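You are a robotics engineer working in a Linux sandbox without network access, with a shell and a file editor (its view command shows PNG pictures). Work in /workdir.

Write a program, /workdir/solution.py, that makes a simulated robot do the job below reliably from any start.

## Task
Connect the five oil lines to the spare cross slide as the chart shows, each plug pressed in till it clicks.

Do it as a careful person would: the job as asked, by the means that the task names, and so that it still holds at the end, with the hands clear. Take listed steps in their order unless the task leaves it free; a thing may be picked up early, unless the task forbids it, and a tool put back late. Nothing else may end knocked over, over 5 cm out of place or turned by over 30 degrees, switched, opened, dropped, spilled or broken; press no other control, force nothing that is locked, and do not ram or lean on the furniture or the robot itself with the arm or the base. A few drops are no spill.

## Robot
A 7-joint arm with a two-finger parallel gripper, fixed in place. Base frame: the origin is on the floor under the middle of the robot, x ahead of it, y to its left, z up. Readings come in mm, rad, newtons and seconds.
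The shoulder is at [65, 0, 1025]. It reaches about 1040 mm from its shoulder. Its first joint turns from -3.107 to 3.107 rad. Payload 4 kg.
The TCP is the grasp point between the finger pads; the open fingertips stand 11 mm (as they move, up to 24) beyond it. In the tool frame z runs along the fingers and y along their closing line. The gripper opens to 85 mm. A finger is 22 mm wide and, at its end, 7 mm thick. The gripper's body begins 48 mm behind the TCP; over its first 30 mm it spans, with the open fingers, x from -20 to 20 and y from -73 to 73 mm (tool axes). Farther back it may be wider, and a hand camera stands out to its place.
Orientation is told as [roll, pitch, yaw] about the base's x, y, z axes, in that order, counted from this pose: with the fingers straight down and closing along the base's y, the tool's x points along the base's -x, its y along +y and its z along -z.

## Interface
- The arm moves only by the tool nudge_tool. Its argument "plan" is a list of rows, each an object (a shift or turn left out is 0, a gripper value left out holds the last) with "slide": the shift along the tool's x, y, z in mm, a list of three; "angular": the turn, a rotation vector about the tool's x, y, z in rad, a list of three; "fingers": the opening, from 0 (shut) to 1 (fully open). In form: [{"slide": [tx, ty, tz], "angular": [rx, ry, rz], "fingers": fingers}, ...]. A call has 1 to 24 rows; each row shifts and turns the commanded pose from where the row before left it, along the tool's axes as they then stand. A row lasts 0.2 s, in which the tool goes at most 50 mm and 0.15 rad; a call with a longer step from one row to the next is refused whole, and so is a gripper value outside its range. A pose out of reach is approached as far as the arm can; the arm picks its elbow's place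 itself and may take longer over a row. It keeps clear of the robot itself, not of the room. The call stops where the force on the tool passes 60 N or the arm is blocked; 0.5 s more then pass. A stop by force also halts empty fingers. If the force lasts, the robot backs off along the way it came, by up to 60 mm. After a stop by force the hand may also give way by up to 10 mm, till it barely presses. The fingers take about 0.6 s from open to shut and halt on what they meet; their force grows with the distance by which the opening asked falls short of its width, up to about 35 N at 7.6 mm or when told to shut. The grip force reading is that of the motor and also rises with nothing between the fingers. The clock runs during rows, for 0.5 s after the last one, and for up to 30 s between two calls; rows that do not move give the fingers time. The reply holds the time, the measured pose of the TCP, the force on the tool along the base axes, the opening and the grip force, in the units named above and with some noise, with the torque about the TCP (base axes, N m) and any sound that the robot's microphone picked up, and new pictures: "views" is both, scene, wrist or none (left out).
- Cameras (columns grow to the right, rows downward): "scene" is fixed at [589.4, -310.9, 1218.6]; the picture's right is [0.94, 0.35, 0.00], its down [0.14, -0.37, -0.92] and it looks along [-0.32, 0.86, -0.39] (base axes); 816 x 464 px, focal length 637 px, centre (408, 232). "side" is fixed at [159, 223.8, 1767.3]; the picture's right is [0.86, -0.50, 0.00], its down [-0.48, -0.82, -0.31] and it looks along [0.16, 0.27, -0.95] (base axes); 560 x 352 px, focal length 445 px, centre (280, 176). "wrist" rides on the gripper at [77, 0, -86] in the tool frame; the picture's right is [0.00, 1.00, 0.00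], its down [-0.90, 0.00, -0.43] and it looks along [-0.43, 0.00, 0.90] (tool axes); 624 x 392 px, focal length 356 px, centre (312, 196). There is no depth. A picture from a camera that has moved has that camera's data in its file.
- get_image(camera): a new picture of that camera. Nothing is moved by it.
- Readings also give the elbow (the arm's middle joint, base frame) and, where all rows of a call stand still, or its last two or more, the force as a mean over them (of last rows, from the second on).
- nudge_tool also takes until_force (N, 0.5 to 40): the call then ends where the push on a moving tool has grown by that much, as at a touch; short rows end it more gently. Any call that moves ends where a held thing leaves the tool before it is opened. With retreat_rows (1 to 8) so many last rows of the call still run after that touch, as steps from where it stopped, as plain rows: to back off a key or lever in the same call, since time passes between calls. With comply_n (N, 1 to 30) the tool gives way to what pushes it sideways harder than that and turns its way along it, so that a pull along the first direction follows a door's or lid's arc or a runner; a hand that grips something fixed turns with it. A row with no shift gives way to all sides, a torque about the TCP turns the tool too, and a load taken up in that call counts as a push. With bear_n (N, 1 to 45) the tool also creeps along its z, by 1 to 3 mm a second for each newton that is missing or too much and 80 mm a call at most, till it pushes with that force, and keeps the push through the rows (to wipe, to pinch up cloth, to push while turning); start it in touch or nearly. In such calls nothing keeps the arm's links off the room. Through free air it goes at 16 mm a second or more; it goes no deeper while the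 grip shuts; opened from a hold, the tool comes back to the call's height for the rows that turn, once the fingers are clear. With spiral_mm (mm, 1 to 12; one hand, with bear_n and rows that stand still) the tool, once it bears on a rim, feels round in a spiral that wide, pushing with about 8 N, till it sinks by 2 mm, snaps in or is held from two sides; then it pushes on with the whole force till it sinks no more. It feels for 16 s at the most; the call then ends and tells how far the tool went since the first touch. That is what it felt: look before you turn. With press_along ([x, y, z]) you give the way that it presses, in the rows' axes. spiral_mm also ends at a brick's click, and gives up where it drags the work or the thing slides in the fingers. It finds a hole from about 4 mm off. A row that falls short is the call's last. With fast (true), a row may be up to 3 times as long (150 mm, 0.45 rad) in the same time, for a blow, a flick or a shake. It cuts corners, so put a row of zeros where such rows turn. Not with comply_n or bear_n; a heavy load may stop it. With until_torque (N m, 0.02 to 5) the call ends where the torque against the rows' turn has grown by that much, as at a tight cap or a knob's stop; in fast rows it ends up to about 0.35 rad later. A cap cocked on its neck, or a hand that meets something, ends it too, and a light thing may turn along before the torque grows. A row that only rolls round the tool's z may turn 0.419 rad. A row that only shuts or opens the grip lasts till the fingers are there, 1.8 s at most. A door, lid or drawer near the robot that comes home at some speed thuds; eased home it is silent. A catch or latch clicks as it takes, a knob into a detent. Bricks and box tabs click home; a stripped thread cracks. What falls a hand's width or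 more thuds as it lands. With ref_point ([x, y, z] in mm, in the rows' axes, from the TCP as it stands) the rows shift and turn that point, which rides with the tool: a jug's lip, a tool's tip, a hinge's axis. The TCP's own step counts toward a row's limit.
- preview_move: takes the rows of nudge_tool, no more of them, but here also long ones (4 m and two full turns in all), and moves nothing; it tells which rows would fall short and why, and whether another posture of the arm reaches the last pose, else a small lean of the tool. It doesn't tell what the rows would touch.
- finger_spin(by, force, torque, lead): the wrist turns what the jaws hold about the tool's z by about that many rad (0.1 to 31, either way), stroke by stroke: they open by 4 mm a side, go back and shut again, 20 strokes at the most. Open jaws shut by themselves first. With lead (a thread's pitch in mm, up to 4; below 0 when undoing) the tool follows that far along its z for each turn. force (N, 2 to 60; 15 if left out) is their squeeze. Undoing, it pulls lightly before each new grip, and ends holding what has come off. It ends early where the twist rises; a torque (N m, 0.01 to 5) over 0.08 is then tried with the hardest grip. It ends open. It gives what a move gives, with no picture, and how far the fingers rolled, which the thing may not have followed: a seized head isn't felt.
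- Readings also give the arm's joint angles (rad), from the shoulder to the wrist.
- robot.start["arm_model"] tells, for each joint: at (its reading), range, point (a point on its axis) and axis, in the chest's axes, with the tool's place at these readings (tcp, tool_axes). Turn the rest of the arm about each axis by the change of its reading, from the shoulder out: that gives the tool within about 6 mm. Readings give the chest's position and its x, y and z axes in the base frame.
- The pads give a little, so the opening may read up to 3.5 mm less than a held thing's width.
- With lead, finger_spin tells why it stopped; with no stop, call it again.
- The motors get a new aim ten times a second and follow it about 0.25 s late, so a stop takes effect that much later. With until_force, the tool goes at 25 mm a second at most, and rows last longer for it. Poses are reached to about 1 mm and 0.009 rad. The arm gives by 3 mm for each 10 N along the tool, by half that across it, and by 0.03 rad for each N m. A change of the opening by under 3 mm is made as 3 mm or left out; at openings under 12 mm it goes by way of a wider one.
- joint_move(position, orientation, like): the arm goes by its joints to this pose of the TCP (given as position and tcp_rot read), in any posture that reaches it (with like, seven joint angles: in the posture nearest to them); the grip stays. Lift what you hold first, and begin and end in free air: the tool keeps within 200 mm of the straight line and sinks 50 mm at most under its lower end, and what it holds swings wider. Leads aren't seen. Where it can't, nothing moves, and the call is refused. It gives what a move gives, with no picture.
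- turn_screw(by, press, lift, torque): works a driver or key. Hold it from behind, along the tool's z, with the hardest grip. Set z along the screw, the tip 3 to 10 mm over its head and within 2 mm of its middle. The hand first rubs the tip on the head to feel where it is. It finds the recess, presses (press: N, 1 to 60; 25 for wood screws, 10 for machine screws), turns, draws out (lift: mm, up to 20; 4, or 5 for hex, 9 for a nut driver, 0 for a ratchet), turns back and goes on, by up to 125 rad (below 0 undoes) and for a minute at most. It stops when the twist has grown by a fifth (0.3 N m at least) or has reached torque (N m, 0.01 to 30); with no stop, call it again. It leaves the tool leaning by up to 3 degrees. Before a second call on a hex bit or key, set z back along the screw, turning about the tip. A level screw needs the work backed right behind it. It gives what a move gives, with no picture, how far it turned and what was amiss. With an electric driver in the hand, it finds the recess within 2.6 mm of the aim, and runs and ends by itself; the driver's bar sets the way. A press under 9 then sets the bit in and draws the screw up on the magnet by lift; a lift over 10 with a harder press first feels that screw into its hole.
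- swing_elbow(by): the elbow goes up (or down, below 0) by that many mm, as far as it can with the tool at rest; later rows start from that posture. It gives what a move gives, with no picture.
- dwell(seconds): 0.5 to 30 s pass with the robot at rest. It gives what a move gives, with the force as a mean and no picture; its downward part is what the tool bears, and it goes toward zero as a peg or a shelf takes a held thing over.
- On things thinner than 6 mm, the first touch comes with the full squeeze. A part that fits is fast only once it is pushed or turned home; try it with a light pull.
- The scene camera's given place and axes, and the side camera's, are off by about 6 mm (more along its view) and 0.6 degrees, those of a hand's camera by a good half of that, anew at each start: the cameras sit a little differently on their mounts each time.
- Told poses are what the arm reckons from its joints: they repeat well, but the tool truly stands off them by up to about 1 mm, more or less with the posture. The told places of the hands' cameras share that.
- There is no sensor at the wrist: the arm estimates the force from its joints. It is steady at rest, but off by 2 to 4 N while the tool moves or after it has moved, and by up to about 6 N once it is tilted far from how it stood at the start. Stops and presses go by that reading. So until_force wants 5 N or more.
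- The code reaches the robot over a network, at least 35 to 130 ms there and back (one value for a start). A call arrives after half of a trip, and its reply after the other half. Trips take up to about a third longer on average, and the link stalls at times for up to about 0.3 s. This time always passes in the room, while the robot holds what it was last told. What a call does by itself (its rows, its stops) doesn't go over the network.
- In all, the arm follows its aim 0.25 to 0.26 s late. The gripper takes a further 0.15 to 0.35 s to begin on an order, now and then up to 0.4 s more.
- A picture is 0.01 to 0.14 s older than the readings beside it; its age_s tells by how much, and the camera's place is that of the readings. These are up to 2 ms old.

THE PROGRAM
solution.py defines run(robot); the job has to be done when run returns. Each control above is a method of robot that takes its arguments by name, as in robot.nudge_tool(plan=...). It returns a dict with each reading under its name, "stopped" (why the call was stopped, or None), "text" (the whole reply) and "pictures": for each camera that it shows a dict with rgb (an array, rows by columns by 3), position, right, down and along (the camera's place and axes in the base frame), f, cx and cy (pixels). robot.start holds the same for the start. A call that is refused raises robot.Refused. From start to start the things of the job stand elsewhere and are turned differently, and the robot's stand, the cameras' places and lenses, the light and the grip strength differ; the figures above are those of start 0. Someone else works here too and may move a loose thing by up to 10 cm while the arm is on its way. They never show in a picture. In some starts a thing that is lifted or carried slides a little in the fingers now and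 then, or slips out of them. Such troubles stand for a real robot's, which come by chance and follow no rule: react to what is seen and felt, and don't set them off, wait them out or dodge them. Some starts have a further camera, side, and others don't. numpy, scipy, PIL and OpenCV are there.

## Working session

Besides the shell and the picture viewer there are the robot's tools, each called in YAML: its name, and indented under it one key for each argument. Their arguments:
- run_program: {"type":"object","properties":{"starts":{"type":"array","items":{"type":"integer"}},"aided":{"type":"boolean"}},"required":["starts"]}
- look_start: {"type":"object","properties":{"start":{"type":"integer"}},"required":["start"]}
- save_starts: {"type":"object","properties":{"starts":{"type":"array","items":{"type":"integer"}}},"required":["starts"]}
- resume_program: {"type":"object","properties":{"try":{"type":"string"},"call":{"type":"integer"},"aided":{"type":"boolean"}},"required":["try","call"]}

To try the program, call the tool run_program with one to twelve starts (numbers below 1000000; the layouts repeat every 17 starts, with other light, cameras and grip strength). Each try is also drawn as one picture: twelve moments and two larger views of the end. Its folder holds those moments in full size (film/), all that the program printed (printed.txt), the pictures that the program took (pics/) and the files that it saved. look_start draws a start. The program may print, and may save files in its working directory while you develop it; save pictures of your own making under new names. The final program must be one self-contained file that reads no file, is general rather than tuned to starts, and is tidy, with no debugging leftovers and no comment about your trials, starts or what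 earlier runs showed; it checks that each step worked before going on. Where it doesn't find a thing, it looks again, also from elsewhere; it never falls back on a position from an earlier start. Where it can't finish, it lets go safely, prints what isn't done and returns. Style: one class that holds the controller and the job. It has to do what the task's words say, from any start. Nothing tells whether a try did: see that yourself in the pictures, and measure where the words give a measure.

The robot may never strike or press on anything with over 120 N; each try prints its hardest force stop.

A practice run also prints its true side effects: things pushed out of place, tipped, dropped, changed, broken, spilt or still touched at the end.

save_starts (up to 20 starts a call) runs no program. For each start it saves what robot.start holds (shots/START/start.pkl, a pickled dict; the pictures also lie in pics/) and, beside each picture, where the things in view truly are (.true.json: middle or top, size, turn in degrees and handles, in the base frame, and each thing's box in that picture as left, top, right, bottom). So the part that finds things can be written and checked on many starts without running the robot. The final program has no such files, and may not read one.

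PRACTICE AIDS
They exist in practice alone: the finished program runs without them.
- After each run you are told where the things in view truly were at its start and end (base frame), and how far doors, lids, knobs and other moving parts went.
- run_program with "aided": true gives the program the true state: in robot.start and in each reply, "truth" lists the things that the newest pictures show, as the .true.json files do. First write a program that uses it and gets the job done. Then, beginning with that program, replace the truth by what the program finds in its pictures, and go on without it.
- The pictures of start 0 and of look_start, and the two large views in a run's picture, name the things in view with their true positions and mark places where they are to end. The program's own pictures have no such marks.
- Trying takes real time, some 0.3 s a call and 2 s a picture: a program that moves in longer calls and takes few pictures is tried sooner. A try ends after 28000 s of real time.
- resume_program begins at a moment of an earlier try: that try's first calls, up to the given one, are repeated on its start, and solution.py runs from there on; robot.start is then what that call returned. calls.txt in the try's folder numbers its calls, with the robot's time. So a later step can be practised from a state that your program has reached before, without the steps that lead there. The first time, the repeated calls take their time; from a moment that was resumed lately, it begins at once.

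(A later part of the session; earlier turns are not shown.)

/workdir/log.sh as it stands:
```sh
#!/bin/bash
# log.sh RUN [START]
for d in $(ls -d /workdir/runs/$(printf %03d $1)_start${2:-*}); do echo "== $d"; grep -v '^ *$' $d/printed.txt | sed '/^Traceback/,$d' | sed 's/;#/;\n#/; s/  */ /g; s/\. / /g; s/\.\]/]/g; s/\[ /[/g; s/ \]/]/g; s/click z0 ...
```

```bash
cd /workdir && W=300 ./log.sh 41 167 | grep -v '^ swing' | sed -n '/white->C/,$p' | cut -c1-280 | head -120
```

```text
# 394 t=690 white->C
 404 saw [177 97 16] h-15 d29 s0.88 true [179 97 13] [72 -0 60]
 412 pick ok #0 cost 4.2 risk 0.0 tilt 65/1 head -165 trail -48 spin 211 top 244 open 18.0
 tilt 1 rim 0.4 taps 7.2 at [-0.9 -0.1] press 5.3 [-2 -2 28] z1; eased 0.4 z2; shoulder 4.6 press 8.4 [-2 -4 27] click z2; eased 1.6 z3; press 8.3 [-2 -3 22] z2; eased -0.3 z2; again 4.2; DRAWN z3; ! 504 nudge_tool pop [436.7, 494.6, 831.8] [-0.3, 1.7, 2.4] 
 line near socket yellow 220 [-0.3 -4 31.1]
# 514 CLEAR C of yellow
 532 pick ok #0 cost 2.1 risk 1.1 ASIDE PINCH 0 [-10 96 110]>[-13 51 102] tilt 65/-1 head 0 trail 0 spin 0 top 131 open 2.5
 line near socket yellow 99 [0.6 -7.3 9.6]
# 537 CLEAR C of yellow
 557 pick ok #0 cost 3.9 risk 0.9 ASIDE PINCH 0 [-15 78 100]>[-19 131 92] tilt 125/1 head 0 trail 0 spin 0 top 125 open 2.0
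# 573 t=1056 white->C
 585 saw [163 98 15] h40 d30 s0.70 true [164 99 13] [72 -0 60]
 593 pick ok #0 cost 6.7 risk 0.6 tilt 65/1 head -165 trail -48 spin 156 top 244 open 18.5
 tilt 4 rim -0.6 taps 0.4 0.2 7.5 at [2 -0.3] press 3.6 [-1 -2 26] click z0; eased 0.5 z0; left z2
EMPTY set() TRUE 1:None B:None 2:None A:None 3:0 E:0 4:0 D:0 5:0 C:2
# 681 t=1242 red->B
 691 saw [369 104 8] h85 d0 s0.81 [330 109 8] h84 d-0 s0.80 true [330 111 7] [369 107 7]
 again [0 0.2 0] 0.55
 699 pick ok #0 cost 8.1 risk 0.7 tilt 45/-1 head -105 trail -180 spin 171 top 332 open 18.5
 ! 703 nudge_tool SHORT [265.5, 742.0, 1072.5] [1.7, 0.0, 1.5] [0.8 1 -1.5 1.2 -1.6 -1 3.1]
 ! 704 nudge_tool SHORT [264.9, 742.7, 1072.5] [1.2, 0.5, 1.0] [0.8 1.1 -1.6 1.2 -1.5 -1.1 3.1]
 ! 705 nudge_tool SHORT [281.2, 724.8, 1062.2] [1.5, -1.2, 1.1] [0.7 1.1 -1.5 1.3 -1.5 -1.1 3.1]
# 723 t=1372 red->B
 733 saw true [-308 142 8] [-389 99 7]
 749 saw true [-308 142 8] [-389 99 7]
 761 saw true [-308 142 8] [-389 99 7]
 771 saw true [-308 142 8] [-389 99 7]
 783 saw [-387 102 8] h-107 d-0 s0.85 [-310 141 8] h19 d0 s0.83 true [-308 142 8] [-389 99 7]
 794 pick ok #0 cost 8.6 risk 0.2 ASIDE PINCH 92 [-331 175 26]>[-330 20 9] tilt 125/1 head 0 trail -130 spin -11 top 147 open 2.5
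# 813 t=1567 red->B
 823 saw [-413 64 8] h-152 d0 s0.85 [-308 25 8] h-12 d0 s0.84 true [-306 24 8] [-416 63 7]
 831 pick ok #0 cost 8.7 risk 0.8 ASIDE PINCH 77 [-321 57 20]>[-410 100 9] tilt 45/1 head 0 trail 154 spin -25 top 132 open 2.5
# 847 t=1662 red->B
 857 saw [-442 77 8] h-154 d0 s0.85 [-396 64 8] h-72 d0 s0.82 true [-396 61 8] [-444 76 7]
 867 pick ok #0 cost 10.0 risk 0.2 ASIDE PINCH 0 [-396 64 8]>[-250 100 9] tilt 125/1 head 0 trail 14 spin 86 top 55 open 18.5
# 886 t=1762 red->B
 896 saw [-252 97 8] h40 d0 s0.83 true [-251 99 7] [-425 75 7]
 again [0.3 0.4 0] 0.58
 905 pick ok #0 cost 9.5 risk 1.6 tilt 45/-1 head -105 trail -180 spin -145 top 318 open 18.5
 tilt 0 rim -0.3 taps 1.7 0.0 7.7 at [0.8 0.3] press 3.3 [-1 -1 19] click z0; eased 0.1 z0; left z0
# 985 t=1911 blue->A
 993 saw [-188 -1 8] h90 d0 s0.80 [-228 1 8] h90 d0 s0.79 true [-228 3 7] [-188 2 7]
 again [0.4 0.3 0] 0.58
 1002 pick ok #0 cost 5.5 risk 1.4 tilt 45/-1 head -90 trail -180 spin -180 top 332 open 18.5
 tilt 1 rim -0.1 taps 1.6 0.3 7.5 at [0.7 0.9] press 3.8 [-2 -2 18] click z0; eased -0.1 z0; left z0
# 1077 t=2043 blue->2
 1087 saw [-263 105 8] h-155 d0 s0.88 true [-95 80 60] [-266 105 7]
 1094 pick ok #0 cost 9.1 risk 0.8 ASIDE PINCH 0 [-263 105 8]>[-240 80 9] tilt 65/1 head 0 trail 140 spin -36 top 56 open 16.0
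 line near socket white 27 [-4.8 -1.5 11.8]
# 1099 CLEAR 2 of white
 1115 pick ok #0 cost 3.4 risk 1.0 ASIDE PINCH 0 [-17 31 66]>[-59 17 58] tilt 85/-1 head 0 trail 0 spin 0 top 88 open 3.2
 ! 1119 nudge_tool stopped in row 3: the force on the tool changed by as much as was aske [338.4, 488.2, 843.5] [4.3, 0.2, 2.2] 
 HOOKED [-86 0 103] [4.3 0.2 2.2]
# 1132 t=2192 blue->2
 1142 saw [-240 76 8] h-147 d-0 s0.87 true [-95 80 60] [-243 75 8]
 1151 pick ok #0 cost 8.4 risk 1.3 tilt 85/-1 head -120 trail 126 spin 27 top 138 open 18.5
 tilt 2 rim 0.9 taps 6.7 at [1 0.4] press 4.2 [-0 -1 18] click z0; eased 0.0 z0; ! 1193 nudge_tool SHORT [337.5, 443.3, 805.4] [-0.3, 1.2, 0.8] [1.2 1.4 -0.5 2 2.1 2.1 -3.1]
 left z0
# 1206 t=2317 red->1
 1216 saw [-165 191 8] h-178 d0 s0.85 true [-52 130 60] [-168 192 7]
 NO PLAN
# 1226 t=2364 red->1
 1236 saw [-165 192 8] h-178 d0 s0.87 true [-52 130 60] [-168 192 7]
 NO PLAN
# 1246 t=2414 red->1
 1256 saw [-165 192 8] h-179 d0 s0.88 true [-52 130 60] [-168 192 7]
 NO PLAN
# 1266 t=2464 red->1
 1276 saw [-165 191 8] h-179 d0 s0.87 true [-52 130 60] [-168 192 7]
 NO PLAN
# 1286 t=2513 red->1
 1296 saw [-165 192 8] h-179 d0 s0.88 true [-52 130 60] [-168 192 7]
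 NO PLAN
# 1306 t=2562 red->1
 1316 saw [-165 192 8] h-178 d0 s0.87 true [-52 130 60] [-168 192 7]
 NO PLAN
# 1326 t=2612 red->1
 1336 saw [-165 192 8] h-179 d0 s0.87 true [-52 130 60] [-168 192 7]
 NO PLAN
# 1346 t=2662 red->1
 1356 saw [-165 191 8] h-178 d0 s0.85 true [-52 130 60] [-168 192 7]
 NO PLAN
# 1366 t=2712 red->1
 1376 saw [-165 192 8] h-179 d0 s0.86 true [-52 130 60] [-168 192 7]
 NO PLAN
# 1386 t=2760 red->1
 1396 saw [-165 191 8] h-179 d0 s0.86 true [-52 130 60] [-168 192 7]
 NO PLAN
EMPTY set() TRUE 1:None B:0 2:0 A:0 3:0 E:0 4:0 D:0 5:0 C:3
# 1414 t=2822 red->1
 1424 saw [-165 191 8] h-179 d0 s0.87 true [-52 130 60] [-168 192 7]
 NO PLAN
# 1434 t=2869 red->1
 1444 saw [-165 192 8] h-176 d0 s0.85 true [-52 130 60] [-168 192 7]
 NO PLAN
# 1454 t=2919 red->1
 1464 saw [-165 192 8] h-179 d0 s0.87 true [-52 130 60] [-168 192 7]
 NO PLAN
# 1474 t=2970 red->1
 1484 saw [-165 192 8] h-179 d0 s0.86 true [-52 130 60] [-168 192 7]
 NO PLAN
# 1494 t=3016 red->1
 1504 saw [-165 192 8] h-178 d0 s0.85 true [-52 130 60] [-168 192 7]
 NO PLAN
# 1514 t=3065 red->1
 1524 saw [-165 192 8] h-179 d0 s0.86 true [-52 130 60] [-168 192 7]
 NO PLAN
# 1534 t=3114 red->1
 1544 saw [-165 191 8] h-179 d0 s0.87 true [-52 130 60] [-168 192 7]
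 NO PLAN
# 1554 t=3160 red->1
 1564 saw [-165 191 8] h-179 d0 s0.87 true [-52 130 60] [-168 192 7]
 NO PLAN
# 1574 t=3212 red->1
 1584 saw [-165 192 8] h-179 d-0 s0.86 true [-52 130 60] [-168 192 7]
 NO PLAN
# 1594 t=3261 red->1
 1604 saw [-165 191 8] h-179 d0 s0.87 true [-52 130 60] [-168 192 7]
 NO PLAN
EMPTY set() TRUE 1:None B:0 2:0 A:0 3:0 E:0 4:0 D:0 5:0 C:3
```

```bash
cd /workdir && ls && wc -l parts/* && cat parts/50_act.py
```

```text
base.py
build.sh
clean.sh
dev.py
dv.py
e10.py
e11.py
e12.py
e13.py
e20.py
e6.py
e7.py
e8.py
e9.py
ed.py
er.py
job.py
job_clean.py
last.sh
lay.py
log.sh
mont.py
old
p1.py
p10.py
p11.py
p2.py
p3.py
p4.py
p5.py
p6.py
p7.py
p8.py
p9.py
parts
parts_027
parts_030
parts_031
parts_033
parts_035
parts_041
pics
plates.pkl
res.py
runs
shots
show.py
solution.py
start0
sum.py
t1.py
t10.py
t11.py
t12.py
t13.py
t14.py
t15.py
t16.py
t2.py
t20.py
t21.py
t22.py
t23.py
t24.py
t25.py
t26.py
t27.py
t28.py
t3.py
t30.py
t31.py
t32.py
t33.py
t34.py
t35.py
t36.py
t37.py
t38.py
t39.py
t40.py
t41.py
t42.py
t43.py
t44.py
t45.py
t46.py
t47.py
t48.py
t49.py
t5.py
t50.py
t51.py
t52.py
t53.py
t54.py
t55.py
t56.py
t57.py
t58.py
t59.py
t6.py
t60.py
t61.py
t7.py
t70.py
t71.py
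t72.py
t73.py
t74.py
t8.py
t9.py
tmp
  210 parts/00_head.py
  190 parts/10_arm.py
  157 parts/20_cam.py
  145 parts/30_plug.py
   59 parts/35_chart.py
  405 parts/40_plan.py
  398 parts/50_act.py
   57 parts/90_dbg.py
    9 parts/95_run.txt
 1630 total

    # -------------------------------------------------------------- searching

    def is_loose(self, plug, anchor=None):
        """Whether this can be a plug that still has to be connected, on a line held at the anchor."""
        return (all(np.linalg.norm(plug.centre - self.rim(port) - BODY * UP) > 14 for port in self.seated)
                and (anchor is None or np.linalg.norm(plug.centre - self.rim(anchor)) < LINE_LENGTH + 30))

    def survey(self, u, v, colours):
        """Takes a wide view, and yields the lying plugs of these colours that it seems to show."""
        spot = self.at(u, v)
        view = self.look(spot, 520)
        floor = spot + np.mgrid[-330:331:3.0, -330:331:3.0, 3:4].reshape(3, -1).T
        floor = floor[self.in_sight(view, floor) & (self.clearance(floor) == 0)]
        for colour in colours:
            shown = sample(self.paint(view, colour, 520), project(view, floor)) > 0.6
            for plug in self.find_plugs([view], colour, spot, 330):
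                yield colour, plug, floor[shown & (np.linalg.norm(floor - plug.centre, axis=1) < 200)]

    def find_lines(self):
        """Notes roughly where each line lies."""
        sightings = [sighting for u in (-330, 280) for sighting in self.survey(u, 90, COLOURS)]
        for colour, plug, points in sorted(sightings, key=lambda sighting: sighting[1].score):
            if plug.score > 0.45:
                self.expected[colour], self.clutter[colour] = plug.centre, points

    def inspect(self, colour, near, anchor):
        """Looks closely at a place: the colour's loose plugs, and points on all loose things."""
        views = self.look_round(near)
        plugs = [plug for plug in self.find_plugs(views, colour, near, 110)
                 if plug.score > 0.55 and self.is_loose(plug, anchor)]
        plugs = [plug for plug in plugs[:1 if anchor else 2] if plug.score > plugs[0].score - 0.15]
        middle = np.mean([plug.centre for plug in plugs], 0) if plugs else near
        return SimpleNamespace(colour=colour, views=views, plugs=plugs, loose=self.loose_points(views, middle))

    def likely_places(self, colour, anchor):
        """Where a loose plug may be: where it is expected, where its line leads, then all over the bench."""
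        last = self.expected.get(colour)
        if last is not None:
            yield last
        if anchor:
            points = self.loose_points(self.look_round(self.rim(anchor)), self.rim(anchor))[colour]
            for distance, place, way in self.line_from(anchor, points)[-1:]:
                end = place + min(LINE_LENGTH - distance, 60) * way
                yield np.r_[end[:2], self.ground(end) + 15]
        spots = [(-330, 90), (280, 90), (-75, 55), (75, 55), (0, 160), (-250, -80), (250, -80), (-550, 150), (500, 150)]
        for u, v in sorted(spots, key=lambda spot: last is not None and np.linalg.norm(self.at(*spot) - last)):
            if abs(u) < 100:
                yield self.at(u, v, 30)
            elif anchor is None or abs(u - PORTS[anchor][0]) < LINE_LENGTH + 100:
                plugs = [plug for _, plug, _ in self.survey(u, v, [colour]) if self.is_loose(plug, anchor)]
                yield from (plug.centre for plug in plugs[:1] if plug.score > 0.35)

    def find_loose(self, colour, anchor):
        """A scene that shows a loose plug of this colour, else one of its line at the anchor, else None."""
        for near in self.likely_places(colour, anchor):
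            scene = self.inspect(colour, near, anchor)
            if scene.plugs:
                self.expected[colour] = np.mean([plug.centre for plug in scene.plugs], 0)
                return scene
        return anchor and self.inspect(colour, self.rim(anchor), anchor)

    def line_on_socket(self, port, own, certain):
        """Looks whether another line lies where a plug would clamp it on the socket; if that is certain,
        takes the nearest. Returns a scene, the place and the line's direction there, or None.
        White is hard to tell from the pale blocks, so it counts only right over the socket's brass."""
        colours = [colour for colour, ports in self.lines.items() if colour != own and self.seated & set(ports)]
        if not colours:
            return None
        rim = self.rim(port)
        loose = self.loose_points(self.look_round(rim), rim)
        points = np.concatenate([loose[colour][:0 if colour == 'white' else None] for colour in colours])
        self.strands = points[points[:, 2] > rim[2] + 4]
        crossings = []
        for colour in colours:
            radius, low, high, least = ((9, 0, 16, 25 - 10 * certain) if colour == 'white' else
                                        (16 + 10 * certain, -8, 28 + 15 * certain, 25))
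            offsets = loose[colour] - rim
            near = offsets[(np.hypot(*offsets.T[:2]) < radius) & (low < offsets[:, 2]) & (offsets[:, 2] < high)]
            if len(near) > least:
                way = np.linalg.svd((near - near.mean(0)) * (1, 1, 0.5), full_matrices=False)[2][0] * (1, 1, 2)
                crossing = near.mean(0) - way * (near.mean(0)[:2] @ way[:2]) / max(way[:2] @ way[:2], 0.3)
                print('   line near socket', colour, len(near), (crossing @ self.plate_axes).round(1))  # DBG
                gap = np.hypot(*crossing[:2]) - 7.5 - 2.5 * ramp(crossing[2], 0, 4)
                if certain or gap < 0:
                    crossings.append((gap, SimpleNamespace(colour=colour, loose=loose), rim + crossing, unit(way)))
        return min(crossings, key=lambda entry: entry[0])[1:] if crossings else None

    def looks_empty(self, port, views, least):
        """Whether at least so many of the views show the port's bore, and they show no plug of its colour.
        A white plug cannot be told from the pale blocks, so there the bore alone counts."""
        colour, body = self.colour_of(port), self.rim(port) + np.linspace(6, 22, 5)[:, None] * UP
        shown = np.mean([sample(self.paint(view, colour, 300), project(view, body)) for view in views])
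        bores = sum(self.bore_pixel(view, self.rim(port)) is not None for view in views)
        return bores >= least and (shown < 0.2 or colour == 'white')

    def empty_ports(self):
        """Looks over all ports, and once more at each that seems to have no plug."""
        views = self.look_round(self.at(0, 50, RIM))
        return {port for port in self.seated
                if self.looks_empty(port, views, 1) and self.looks_empty(port, self.look_round(self.rim(port)), 2)}

    def look_again(self, scene, plug):
        """The plug's pose from where the hand now stands; None if it is no longer there."""
        views = self.painted(scene.views + [self.snapshot()], scene.colour, plug.centre)
        fresh = self.refine_plug(views + views[-1:], plug.centre, plug.stem, 1.5, plug.lying)
        score = self.plug_score(views[-1:], fresh.centre[None], fresh.stem[None])[0]
        if score < 0.7 or np.linalg.norm(fresh.centre - plug.centre) > 2: print('   again', (fresh.centre - plug.centre).round(1), round(float(score), 2))  # DBG
        return fresh if score > 0.3 and np.linalg.norm(fresh.centre - plug.centre) < 6 else None

    # -------------------------------------------------------------- handling

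    def holds_plug(self):
        return 13.5 < self.reply['opening'] < 20.5 and self.reply['grip_force'] > 10

    def close_on(self, pos, rot):
        """Goes down along the fingers to a pose, feeling its way at the end, and shuts the grip."""
        self.move((pos - 45 * rot[:, 2], rot), step=25.0)
        if not self.move((pos, rot), step=5.0, until_force=9):
            self.shift(UP * 1.0)
        return np.linalg.norm(self.pos - pos) < 4 and self.send([{'fingers': 0.0}])

    def slip_out(self, pos, rot):
        """Goes by way of a pose to high over the bench; tells whether it got clear without pulling."""
        self.move((pos, rot), self.overhead(pos, rot), step=25.0, until_force=7)
        if self.reply['stopped']: print('   HOOKED', self.local(self.pos).round(), self.force)  # DBG
        return not self.reply['stopped'] or self.pos[2] > self.origin[2] + 265

    def let_go(self, opening=26):
        """Opens the fingers a little and takes the hand up and away. If a line hangs on its knuckles
        or its camera, it slackens the line and slips out to another side."""
        self.set_fingers(max(opening, self.reply['opening'] + 7 * (self.reply['grip_force'] > 10)))
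        rot, slack = self.rot, self.pos + 35 * UP
        if self.slip_out(self.pos - 100 * rot[:, 2], rot):
            return
        sides = slack + 80 * level(azimuth_of(rot[:, 1]) + np.radians([0, 180, 90, 270, 45, 135, 225, 315]))
        for side in sides[self.hazard(sides, np.array([rot] * len(sides)), opening) < 10]:
            self.move((slack, rot), step=25.0, until_force=12)
            if self.slip_out(side, rot):
                return

    def pick(self, scene, plans):
        """Takes hold by the first of the plans that the arm can follow; returns that plan or None."""
        for plan in plans[:4]:
            grasp = plan.grasp
            if (self.travel(grasp.pos - 100 * grasp.rot[:, 2], grasp.rot, plan.joints)
                    and self.in_reach((grasp.pos, grasp.rot), *zip(plan.pos, plan.rot))):
                break
        else:
            return None
        self.set_fingers(grasp.opening)
        if plan.part.pinch:
            return plan if self.close_on(grasp.pos - 1.5 * plan.part.lying * UP, grasp.rot) else self.let_go()
        plug = self.look_again(scene, plan.part)
        if plug is None:
            return None
        spin = np.cross(plan.part.stem, plug.stem)
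        pos, rot = plug.centre + turn(spin) @ (grasp.pos - plan.part.centre), turn(spin) @ grasp.rot
        if self.close_on(pos, rot) and self.holds_plug():
            plan.miss = (self.pos - pos) @ rot * (1, 0, 1)
            return plan
        print('   missed', (self.pos - pos).round(1), self.reply['opening'])  # DBG
        return self.let_go(grasp.opening)

    def carry(self, plan):
        """Takes what is held along the plan's path; a line held at its other end is not pulled on."""
        poses = list(zip(plan.pos, plan.rot))[:None if plan.port else -1]
        if not plan.anchor and not plan.part.pinch:
            return self.move(*poses, step=22.0, angle=0.1)
        arrived = self.move(*poses, step=12.0, angle=0.1, until_force=9 if plan.part.pinch else 13)
        self.tried['snagged'] += bool(plan.anchor) and 'force' in str(self.reply['stopped'])
        return arrived

    def move_aside(self, plan):
        """Carries what is held to the plan's end and lets go of it there, or else where it came from."""
        self.spots.append(plan.spot)
        if self.carry(plan):
            self.lay_down(plan.pos[-1], plan.rot[-1])
        elif self.holds_plug():
            self.put_back(plan)
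        else:
            self.let_go()

    def lower(self):
        """Takes what is held straight down, so that it does not fall when the fingers open."""
        self.shift((self.ground(self.pos, 30) + 30 - self.pos[2]).clip(max=0) * UP, step=5.0, until_force=9)

    def lay_down(self, pos, rot):
        self.move((pos + UP, rot), step=5.0, until_force=9)
        if self.pos[2] > pos[2] + 60:
            self.lower()
        self.let_go()

    def put_back(self, plan):
        """Returns the held plug the way it came, and lays it down."""
        last = np.argmin(np.linalg.norm(plan.pos - self.pos, axis=1))
        self.move(*zip(plan.pos[last::-1], plan.rot[last::-1]), step=20.0, angle=0.1)
        self.lay_down(plan.grasp.pos, plan.grasp.rot)

    def tap(self, place, rot, rim):
        """Taps the held plug's stem down at a place, and tells how far it sank below the rim."""
        self.shift((rim + 2.5 - self.pos[2]) * UP, step=4.0)
        self.move((np.r_[place[:2], rim + 2.5], rot), step=4.0)
        depth = rim - self.press(rim - 5, 11)
        print(f' {depth:.1f}', end='')  # DBG
        return depth

    def feel_into_bore(self, hover, rot):
        """Taps the stem on the rim to learn its height, then round the bore till the stem sinks in.
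        A doubtful find has to have more rim beyond it. Returns the TCP's height at the rim, or None."""
        axes = np.array([np.cross(rot[:, 1], UP), rot[:, 1]])
        for side in (4.5, -4.5):
            self.shift((hover[2] - self.pos[2]) * UP, step=4.0)
            self.move((hover + side * axes[1], rot), step=8.0)
            rim = self.press(hover[2] - 2 * (HOVER - TIP), 8)
            print(f'   rim {rim - hover[2] + HOVER - TIP:.1f} taps', end='')  # DBG
            if rim > hover[2] + TIP - HOVER - 2.5 or self.clicked or not self.holds_plug():
                break
        for count, offset in enumerate(TAPS @ axes):
            if self.clicked or not self.holds_plug() or rim < hover[2] + TIP - HOVER - 2.5:
                break
            depth = self.tap(hover + offset, rot, rim)
            found = self.pos
            if depth < -2 or np.hypot(*(found - hover - offset)[:2]) > 4:
                break
            if depth > 3:
                print(' at', (axes @ (self.pos - hover)).round(1), end='')  # DBG
                beyond = found + 4.5 * unit(offset - 0.1 * axes[1])
                if (count < 3 and depth > 5) or self.tap(beyond, rot, rim) < 3 < self.tap(found, rot, rim):
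                    return rim
                break
        self.shift((hover[2] - self.pos[2]) * UP, step=4.0)
        return None

    def touch(self, floor, force):
        """Like a press, but it goes on after an earlier click."""
        clicked, self.clicked = self.clicked, False
        reached = self.press(floor, force)
        self.clicked |= clicked
        return reached

    def press(self, floor, force):
        """Pushes straight down till a click, at most to this height of the TCP and with this force,
        eases off and returns the height reached. The aim gives way to side forces and keeps the hand
        from tilting under the load, since either would jam the stem."""
        aim, aim_rot, rot, unloaded = self.pos, self.rot, self.rot, self.force
        done = self.clicked
        while not done:
            done = self.clicked
            step = np.clip(0.15 * (self.force - unloaded), -1.2, 1.2) * (1, 1, 0) - 2 * UP
            tilt = Rotation.from_matrix(rot @ self.rot.T).as_rotvec()
            if self.send([{'slide': (step @ aim_rot).tolist(), 'angular': (tilt @ aim_rot).tolist()}]):
                aim, aim_rot = aim + step, turn(tilt) @ aim_rot
            elif 'left the tool' in str(self.reply['stopped']):
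                aim, aim_rot = self.pos, self.rot
            else:
                return self.pos[2]
            done |= self.pos[2] < floor or self.force[2] - unloaded[2] > force
        reached = self.pos[2]
        if force > 15: self.probe('press', round(reached - floor, 1), (self.force - unloaded).round())  # DBG
        back = Rotation.from_matrix(aim_rot.T @ self.rot).as_rotvec()
        self.send([{'slide': (0.3 * (self.pos - aim) @ aim_rot).tolist(), 'angular': (0.3 * back).tolist()}] * 3)
        if force > 15: self.probe('eased', round(self.pos[2] - reached, 1))  # DBG
        return reached

    def settle_by_shoulder(self, grasp, port):
        """Sets the fingertips on a plug that stands in its port, on either side of its boot, and presses
        it home if need be. Tells whether it is right down, which it is not with a line caught under it."""
        self.set_fingers(26)
        corner = self.pos + self.rot @ [11 * grasp.flip, 0, 24.3]
        offset = self.rim(port) + (BODY + TIP) * UP - corner
        self.shift(offset * UP, step=8.0)
        self.shift(offset * (1, 1, 0), step=8.0)
        self.set_fingers(10)
        home = self.pos[2] - TIP + BODY
        proud = self.touch(home - 5, 8) - home
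        print(f' shoulder {proud:.1f}', end='')  # DBG
        if self.clicked:
            return proud < PROUD
        self.touch(home - 5, 54)
        self.touch(home - 5, 20)
        self.shift(6 * UP, step=3.0)
        left = self.touch(home - 5, 8) - home
        print(f' again {left:.1f};', end='')  # DBG
        return left < np.clip(proud - 1.7, PROUD / 2, PROUD)

    def draw_out(self, hover, rot):
        """Grips the plug in the port anew and lifts it; tells whether it came out."""
        self.set_fingers(28)
        self.move((hover + (BODY + 3 - HOVER) * UP, rot), step=5.0, until_force=10)
        self.send([{'fingers': 0.0}])
        if self.holds_plug():
            self.shift((hover - self.pos) * UP, step=3.0)
        return self.holds_plug() and self.pos[2] > hover[2] - 10

    def insert(self, plan, port):
        """Presses the held plug into the port and lets go of it; tells whether it went home.
        A plug that does not is drawn out again and stays in the hand."""
        hover, rot = plan.pos[-1] + plan.rot[-1] @ plan.miss, plan.rot[-1]
        if abs(self.joints[2]) > 0.2:
            self.note(self.robot.swing_elbow(by=200))
        self.clicked = False
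        rim = self.feel_into_bore(hover, rot)
        if rim is None:
            return False
        standing, home = self.pos, rim - TIP + BODY
        sunk = home - self.press(home - 5, 26)
        down = (self.clicked and 0.2 < sunk < 3) or self.settle_by_shoulder(plan.grasp, port)
        if not self.clicked or not (down or self.tried['clamped'] > 3):
            self.probe('DRAWN')  # DBG
            self.tried['clamped'] += 1
            if self.draw_out(np.r_[standing[:2], hover[2]], rot) or not self.clicked:
                return False
        self.let_go()
        self.probe('left')  # DBG
        return True

    # -------------------------------------------------------------------- job

    def clear_socket(self, port, colour, clamped):
        """Draws other lines off the socket, looking again each time; tells whether it is free."""
        for certain in (clamped, False, False):
            found = self.line_on_socket(port, colour, certain)
            if found is None:
                return True
            plan = self.pick(found[0], self.safest(self.ways_off_socket(found[0], port, *found[1:])))
            if plan:
                self.move_aside(plan)
            self.tried['cleared'] += 1
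        return False

    def connect_plug(self, colour, port, anchor):
        """One attempt at bringing a loose plug of this colour into the port, or to a better place."""
        scene = self.find_loose(colour, anchor)
        plan = scene and self.pick(scene, self.plans(scene, port, anchor))
        if plan is None:
            self.tried['missed'] += 1
        elif plan.port is None:
            self.move_aside(plan)
            self.tried['aside'] += 1
            self.expected[colour] = plan.spot
        elif self.carry(plan) and self.holds_plug() and self.insert(plan, port):
            self.seated.add(port)
            trail = self.at(*PORTS[port], 15) + np.arange(0, 201, 10)[:, None] * level(plan.direction)
            self.expected[colour], self.clutter[colour] = trail[17], trail[:0 if anchor else None]
        elif self.holds_plug():
            self.put_back(plan)
        else:
            self.expected[colour] = (self.pos + self.rot @ plan.grasp.centre) * (1, 1, 0) + (self.origin[2] + 15) * UP
            self.let_go()

    def colour_of(self, port):
        return next(colour for colour, ports in self.lines.items() if port in ports)

    def connect_port(self, port):
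        colour = self.colour_of(port)
        anchor = next((other for other in self.lines[colour] if other in self.seated), None)
        self.tried, self.spots, clamped = Counter(), [], 0
        for attempt in range(ATTEMPTS):
            if port in self.seated:
                return
            free = self.clear_socket(port, colour, self.tried['clamped'] > clamped)
            clamped = self.tried['clamped']
            if free or attempt % 3 == 2:
                self.connect_plug(colour, port, anchor)

    def shuts_in(self, port):
        """Whether a plug in this port would leave an empty port of the manifold between two plugs."""
        row = ''.join('x' if other in self.seated | {port} else '-' for other in PORTS if other.isdigit())
        return port.isdigit() and '-' in row.strip('-')

    def work(self):
        self.find_plate()
        self.read_chart()
        self.find_lines()
        failures = Counter()
        for _ in range(2 * len(PORTS)):
            waiting = [port for port in PORT_ORDER if port not in self.seated and failures[port] < ROUNDS]
            if not waiting:
                return
            port = min(waiting, key=lambda port: failures[port] + 1.5 * self.shuts_in(port))
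            self.connect_port(port)
            failures[port] += port not in self.seated
            if self.popped or waiting == [port]:
                self.popped = False
                self.seated -= self.empty_ports()

    def finish(self):
        """Sets down whatever is still held, takes the hand away and tells what is not done."""
        if self.reply['grip_force'] > 10:
            self.lower()
            self.let_go()
        self.go_home()
        missing = [port for port in PORTS if port not in self.seated]
        if missing:
            print('Not done: no plug is pressed home in', ', '.join(missing))
        else:
            print('All five lines are connected.')
```

```bash
cd /workdir && cat parts/00_head.py && cat log.sh sum.py build.sh clean.sh e10.py && ls tries* -d 2>/dev/null | head
```

```text
"""Connects five oil lines between a manifold and a cross slide. Units: mm, rad, N."""
from collections import Counter
from itertools import product
from types import SimpleNamespace

import cv2
import numpy as np
from scipy.optimize import least_squares
from scipy.spatial import cKDTree
from scipy.spatial.transform import Rotation

COLOURS = ('red', 'blue', 'yellow', 'green', 'white')
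LINE_LENGTH = 290.0
# In this order no plug has to go in between two others, and the hand has a free side at each port.
PORT_ORDER = 'E3D45CBA21'
ROUNDS, ATTEMPTS = 2, 10  # per port, and per round
DETOUR = 4.0  # what it costs, in units of risk, to lay a plug down elsewhere first

# Plate frame: origin on the bench under port 3, u from port 1 to port 5, v toward the slide.
PORTS = {'1': (-72, 0), '2': (-36, 0), '3': (0, 0), '4': (36, 0), '5': (72, 0),
         'A': (-95, 80), 'B': (-52, 130), 'C': (0, 80), 'D': (52, 130), 'E': (95, 80)}
RIM = 49.0  # height of the sockets' rims over the bench
BENCH_GUESS = 740.0
# Plate, manifold, slide, slide base, knob and feed pipe: u from, u to, v from, v to, height.
BLOCKS = [(-145, 145, -34, 166, 10), (-96, 96, -28, 14, 38), (-118, 118, 53, 148, 38),
          (-135, 135, 70, 130, 22), (118, 143, 93, 107, 37), (-132, -96, -11, -3, 26)]

# The chart's sheet leans back. Its diagram's ports count from the foot's middle, right and up.
SHEET_WIDTH, SHEET_HEIGHT, SHEET_LEAN = 420.0, 305.0, np.radians(30)
DIAGRAM = {port: (0.9 * u - 84, 1.115 * v + 68) for port, (u, v) in PORTS.items()}

# A plug along its axis, from the middle of its body: stem tip, body ends, boot end.
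TIP, BODY, BOOT = 27.0, 14.0, 22.0
BODY_RADIUS, LYING_HEIGHT = 8.8, 8.0
HOVER = TIP + 12  # a carried plug arrives with its middle this high over the rim
HANGING = 335.0  # a level plug held this high lifts the other plug clear
PROUD = 2.2  # felt with the fingertips, a plug that stands higher than this is not home
LANDING = 300.0  # a line's other plug is set down this far from the first port
# Places at which to tap for a bore, along the hand's plane and across it, likeliest first.
TAPS = np.array(sorted(((2 * i + j % 2, 1.7 * j) for i in range(-3, 4) for j in range(-2, 3)),
                       key=lambda tap: tap[0] ** 2 + 2 * tap[1] ** 2)[:19])
# Hue from and to (each fading over the given degrees), and the saturation of full colour.
PAINTS = {'red': (-12, 8, 14, 8, 0.55), 'yellow': (44, 5, 62, 10, 0.65), 'green': (115, 15, 150, 15, 0.45),
          'blue': (216, 3, 232, 10, 0.6), 'brass': (33, 8, 52, 10, 0.42)}

UP = np.array([0.0, 0.0, 1.0])
TOOL_DOWN = np.diag([-1.0, 1.0, -1.0])
CAMERA_PLACE = np.array([77.0, 0.0, -86.0])
CAMERA_AXES = np.array([[0, -0.902, -0.4318], [1, 0, 0], [0, -0.4318, 0.902]])
CAMERA_BOX = 6  # the camera's place among the hand's boxes
UPPER_ARM, FOREARM, WRIST_TO_TCP = 421.0, 314.4, 309.5
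MAST_AZIMUTH = 1.5  # beyond it the upper arm comes near the robot's mast


def unit(v):
    v = np.asarray(v, float)
    return v / np.linalg.norm(v, axis=-1, keepdims=True)


def dot(a, b):
    return np.sum(a * b, axis=-1)


def wrap(angle):
    return (angle + np.pi) % (2 * np.pi) - np.pi


def level(azimuth):
    """The horizontal unit vector with this azimuth."""
    return np.stack([np.cos(azimuth), np.sin(azimuth), np.zeros_like(azimuth, float)], -1)


def azimuth_of(v):
    return np.arctan2(v[..., 1], v[..., 0])


def turn(vector):
    return Rotation.from_rotvec(vector).as_matrix()


def attitude_of(rot):
    """A tool rotation as its lean from straight down (about x and y) and its spin about the vertical."""
    lean = unit(np.cross(-UP, rot[:, 2]) + (1e-9, 0, 0)) * np.arccos(np.clip(-rot[2, 2], -1, 1))
    return lean + UP * azimuth_of((turn(-lean) @ rot @ TOOL_DOWN)[:, 0])


def rotation_of(attitude):
    return turn(attitude * (1, 1, 0)) @ turn(attitude * UP) @ TOOL_DOWN


def ramp(x, low, high):
    return np.clip((x - low) / (high - low), 0, 1)


def project(view, points):
    """Pixel places (pixel centres at whole numbers) of points in the base frame."""
    p = (points - view.place) @ view.axes
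    return view.f * p[..., :2] / np.maximum(p[..., 2:], 1.0) + view.centre


def on_plane(view, pixels, z):
    """Where the rays through these pixels meet the horizontal plane at height z."""
    p = (np.asarray(pixels, float) - view.centre) / view.f
    ray = p @ view.axes[:, :2].T + view.axes[:, 2]
    return view.place + ray * (z - view.place[2]) / np.minimum(ray[..., 2:], -1e-6)


def sample(image, pixels):
    """The image's values at pixel places of any shape; zero outside the picture."""
    count = pixels.size // 2
    flat = np.resize(pixels.astype(np.float32), (count // 1024 + 1, 1024, 2))
    values = cv2.remap(image, flat, None, cv2.INTER_LINEAR).reshape(-1, *image.shape[2:])
    return values[:count].reshape(pixels.shape[:-1] + image.shape[2:])


def follow(points, place, way, length):
    """Traces a line through a cloud of its points. Yields how far it got, the place and the direction."""
    distance = 0
    while distance < length:
        offsets = points - place
        gaps = np.linalg.norm(offsets, axis=1)
        for step, cone in ((8, 0.8), (9, 0.3), (16, 0.7), (24, 0.8), (32, 0.85)):
            near = offsets[(abs(gaps - step) < 3) & (offsets @ way > cone * gaps)]
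            if len(near) > 5:
                break
        else:
            return
        crowd = cKDTree(near).query_ball_point(near, 5)
        move = near[max(crowd, key=len)].mean(0)
        distance, place, way = distance + np.linalg.norm(move), place + move, unit(0.4 * way + unit(move))
        yield distance, place, way


def plug_template():
    """Probes round a plug's outline. Each row: place along and across the axis, outward step in
    the picture, bulge of the end face, weight on the plug's colour and weight on brass."""
    rows = []

    def edge(places, gap, weights):
        for (along, across, normal, bulge), side in product(places, (-1, 1)):
            step = gap * side * np.array(normal)
            rows.append([along, across + step[0], step[1], bulge,
                         *(-side * np.array(weights) / len(places))])

    sides = [(a, s * BODY_RADIUS, (s, 0), 0) for a in np.linspace(-11, 11, 6) for s in (-1, 1)]
    ends = [(e * (BODY - 0.5), b, (0, e), e * np.sqrt(BODY_RADIUS ** 2 - b * b) * 0.9)
            for e in (-1, 1) for b in (-6, -5, 5, 6)]
    stem = [(a, s * 3, (s, 0), 0) for a in (19, 21, 24) for s in (-1, 1)]
    for gap in (1.3, 3.0):
        edge(sides, gap, (0.16, 0))
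        edge(ends, gap, (0.08, 0))
        edge([(TIP, b, (0, 1), 2.5) for b in (-1, 1)], gap, (0, 0.04))
    edge(stem, 1.5, (0, 0.16))
    rows += [[a, b, 0, 0, 0.12 / 6, 0] for a in (-7, 0, 7) for b in (-3, 3)]
    rows += [[a, 0, 0, 0, 0, 0.05] for a in (18, 20.5)]
    rows += [[-BOOT + 2.5, 0, 0, 0, -0.08, -0.12], [-BOOT - 2.5, 0, 0, 0, 0.06, 0]]
    return np.array(rows, np.float32)


TEMPLATE = plug_template()
ROUGH = np.array([[-8, 0, 0, 0, 0.25, 0], [8, 0, 0, 0, 0.25, 0], [0, 14, 0, 0, -0.2, 0], [0, -14, 0, 0, -0.2, 0],
                  [19, 0, 0, 0, 0, 0.3], [24, 0, 0, 0, 0, 0.2], [22, 8, 0, 0, 0, -0.15],
                  [22, -8, 0, 0, 0, -0.15], [-19, 0, 0, 0, -0.15, -0.15]], np.float32)


def hand_boxes(opening):
    """The hand as boxes in the tool frame, mirrored in y: lower and upper corners. The first is the
    space between the pads, the next two are the fingers, and the others include a margin."""
    w = opening / 2
    return np.array([
        [(-11, -w, -14), (11, w, 24.3)], [(-11, w, -14), (11, w + 7, 24.3)], [(-8, w, -17), (8, w + 14.5, 17.5)],
        [(-18, w, -42), (18, w + 35, -15)], [(-23, -9, -108), (23, 71, -36)], [(-55, -9, -125), (-24, 19, -82)],
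        [(30, -9, -121), (103, 17, -81)], [(-42, -9, -160), (42, 42, -100)], [(-48, -9, -166), (82, 49, -139)],
        [(-50, -9, -350), (50, 50, -160)]], np.float32)


def box_distances(boxes, pos, rot, points, ignored=0):
    """For each tool pose and hand box, the distance of the nearest point but the ignored few."""
    result = np.full((len(pos), len(boxes)), 99.0)
    for i in range(len(pos)):
        p = ((points - pos[i]) @ rot[i]).astype(np.float32)
        p[:, 1] = abs(p[:, 1])
        p = p[(abs(p[:, 0] - 25) < 95) & (p[:, 1] < 85) & (p[:, 2] < 40), None]
        if len(p) > ignored:
            out = np.maximum(boxes[:, 0] - p, p - boxes[:, 1])
            distances = np.linalg.norm(np.maximum(out, 0), axis=-1) + np.minimum(out.max(-1), 0)
            result[i] = np.partition(distances, ignored, 0)[ignored]
    return result


def make_grasp(tilt, flip, depth=6.5):
    """The tool's axes in a plug's frame (stem, left, up), and the plug's stem and centre in the tool's.
    The fingers stand at the tilt to the stem, with the camera on the stem's side or (flip -1) the
    line's, and their tips reach by depth past the plug's axis."""
    sin, cos = np.sin(tilt), abs(np.cos(tilt))
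    x, z = np.array([sin, 0, cos]), np.array([cos, 0, -sin])
    contact = (min(depth * sin / cos, (22 - depth * cos) / sin) - depth * cos / sin) / 2
    corner = np.array([-max(contact, 22 * sin - 12.5), 0, -depth])
    axes = np.column_stack([flip * x, [0, -flip, 0], z])
    centre = (24.3 * z - 11 * x - corner) @ axes
    axes[:2] *= np.sign(np.cos(tilt))
    return SimpleNamespace(tilt=tilt, flip=flip, axes=axes, stem=axes[0], centre=centre)


def tool_poses(grasp, centres, angles):
    """The tool's poses that put a grasped plug at these centres, with rows of heading, dip and roll."""
    rot = Rotation.from_euler('ZYX', angles).as_matrix() @ grasp.axes
    return centres - rot @ grasp.centre, rot


#!/bin/bash
# log.sh RUN [START]
for d in $(ls -d /workdir/runs/$(printf %03d $1)_start${2:-*}); do echo "== $d"; grep -v '^ *$' $d/printed.txt | sed '/^Traceback/,$d' | sed 's/;#/;\n#/; s/  */ /g; s/\. / /g; s/\.\]/]/g; s/\[ /[/g; s/ \]/]/g; s/click z0; eased z0; left z0/OK/; s/! [0-9]* swing_elbow SHORT.*\] \[/swing [/' | cut -c1-${W:-190}; done
"""compact log: only attempts that were not plain"""
import re,glob,sys
for d in sorted(glob.glob(f'runs/{int(sys.argv[1]):03d}_start{sys.argv[2] if len(sys.argv)>2 else "*"}')):
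    t=open(d+'/printed.txt').read(); t=re.sub(r' +',' ',t); t=re.sub(r'(\d)\.(?=[ \]])',r'\1',t).replace('[ ','[').replace(' ]',']')
    t=re.sub(r' ! \d+ swing_elbow SHORT.*\n','',t); t=re.sub(r' ! REFUSED \d+ joint_move.*\n',' RF',t); t=t.replace('nudge_tool ','').replace('stopped in row','row')
    t=re.sub(r'; the commanded pose.*|the force on the tool changed.*?aske?|\] \[-?\d+\.\d, .*?\]','',t); t=t.replace('the arm was blocked','BLOCKED').replace('the held thing left the tool','DROP')
    t=re.sub(r' line near socket.*\n','',t); t=re.sub(r' again.*\n','',t)
    print('==',d[5:]); plain=[]
    for b in re.split(r'(?=# \d+ )|(?=EMPTY)',t):
        m=re.match(r'# \d+ t=\d+ \w+->(\w)',b)
        if m and not re.search(r'!|ASIDE|FAILED|NO PLAN|NOT IN|BESIDE|DRAWN|z[1-9]\n|EMPTY',b) and 'left' in b:
            sh=re.search(r"shoulder (\S+(?: again \S+)?)",b); k=re.search(r'taps((?: -?\d+\.\d)*)',b); plain.append(m[1]+f"({len(k[1].split())}{' sh'+sh[1] if sh else ''}{' RF'*('RF' in b)})"); continue
        if plain: print('  ok',*plain); plain=[]
        b=re.sub(r'true.*','',b); b=re.sub(r' (top|spin) -?\d+| t=\d+| eased \S+( z-?\d+)?;','',b)
        if b.strip(): print(' ',' |'.join(l for l in b.split('\n') if l.strip())[:420])
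#!/bin/bash
cat parts/[0-8]*.py > job.py
cat job.py parts/90_dbg.py $1 > solution.py
#!/bin/bash
cat parts/[0-8]*.py | grep -v '# DBG' > job_clean.py
cat job_clean.py parts/95_run.txt > ${1:-solution.py}
def run(robot):
    J=debug(robot)
    try: J.work()
    except Exception as e: print("ERR",e,traceback.format_exc()[-500:] if not isinstance(e,RuntimeError) else "")
    J.finish(); pickle.dump(J.robot.log,open('joints.pkl','wb'))
    print('SEATED',''.join(sorted(J.seated)),J.reply['clock'],J.robot.npic); print(' '*3000)
```

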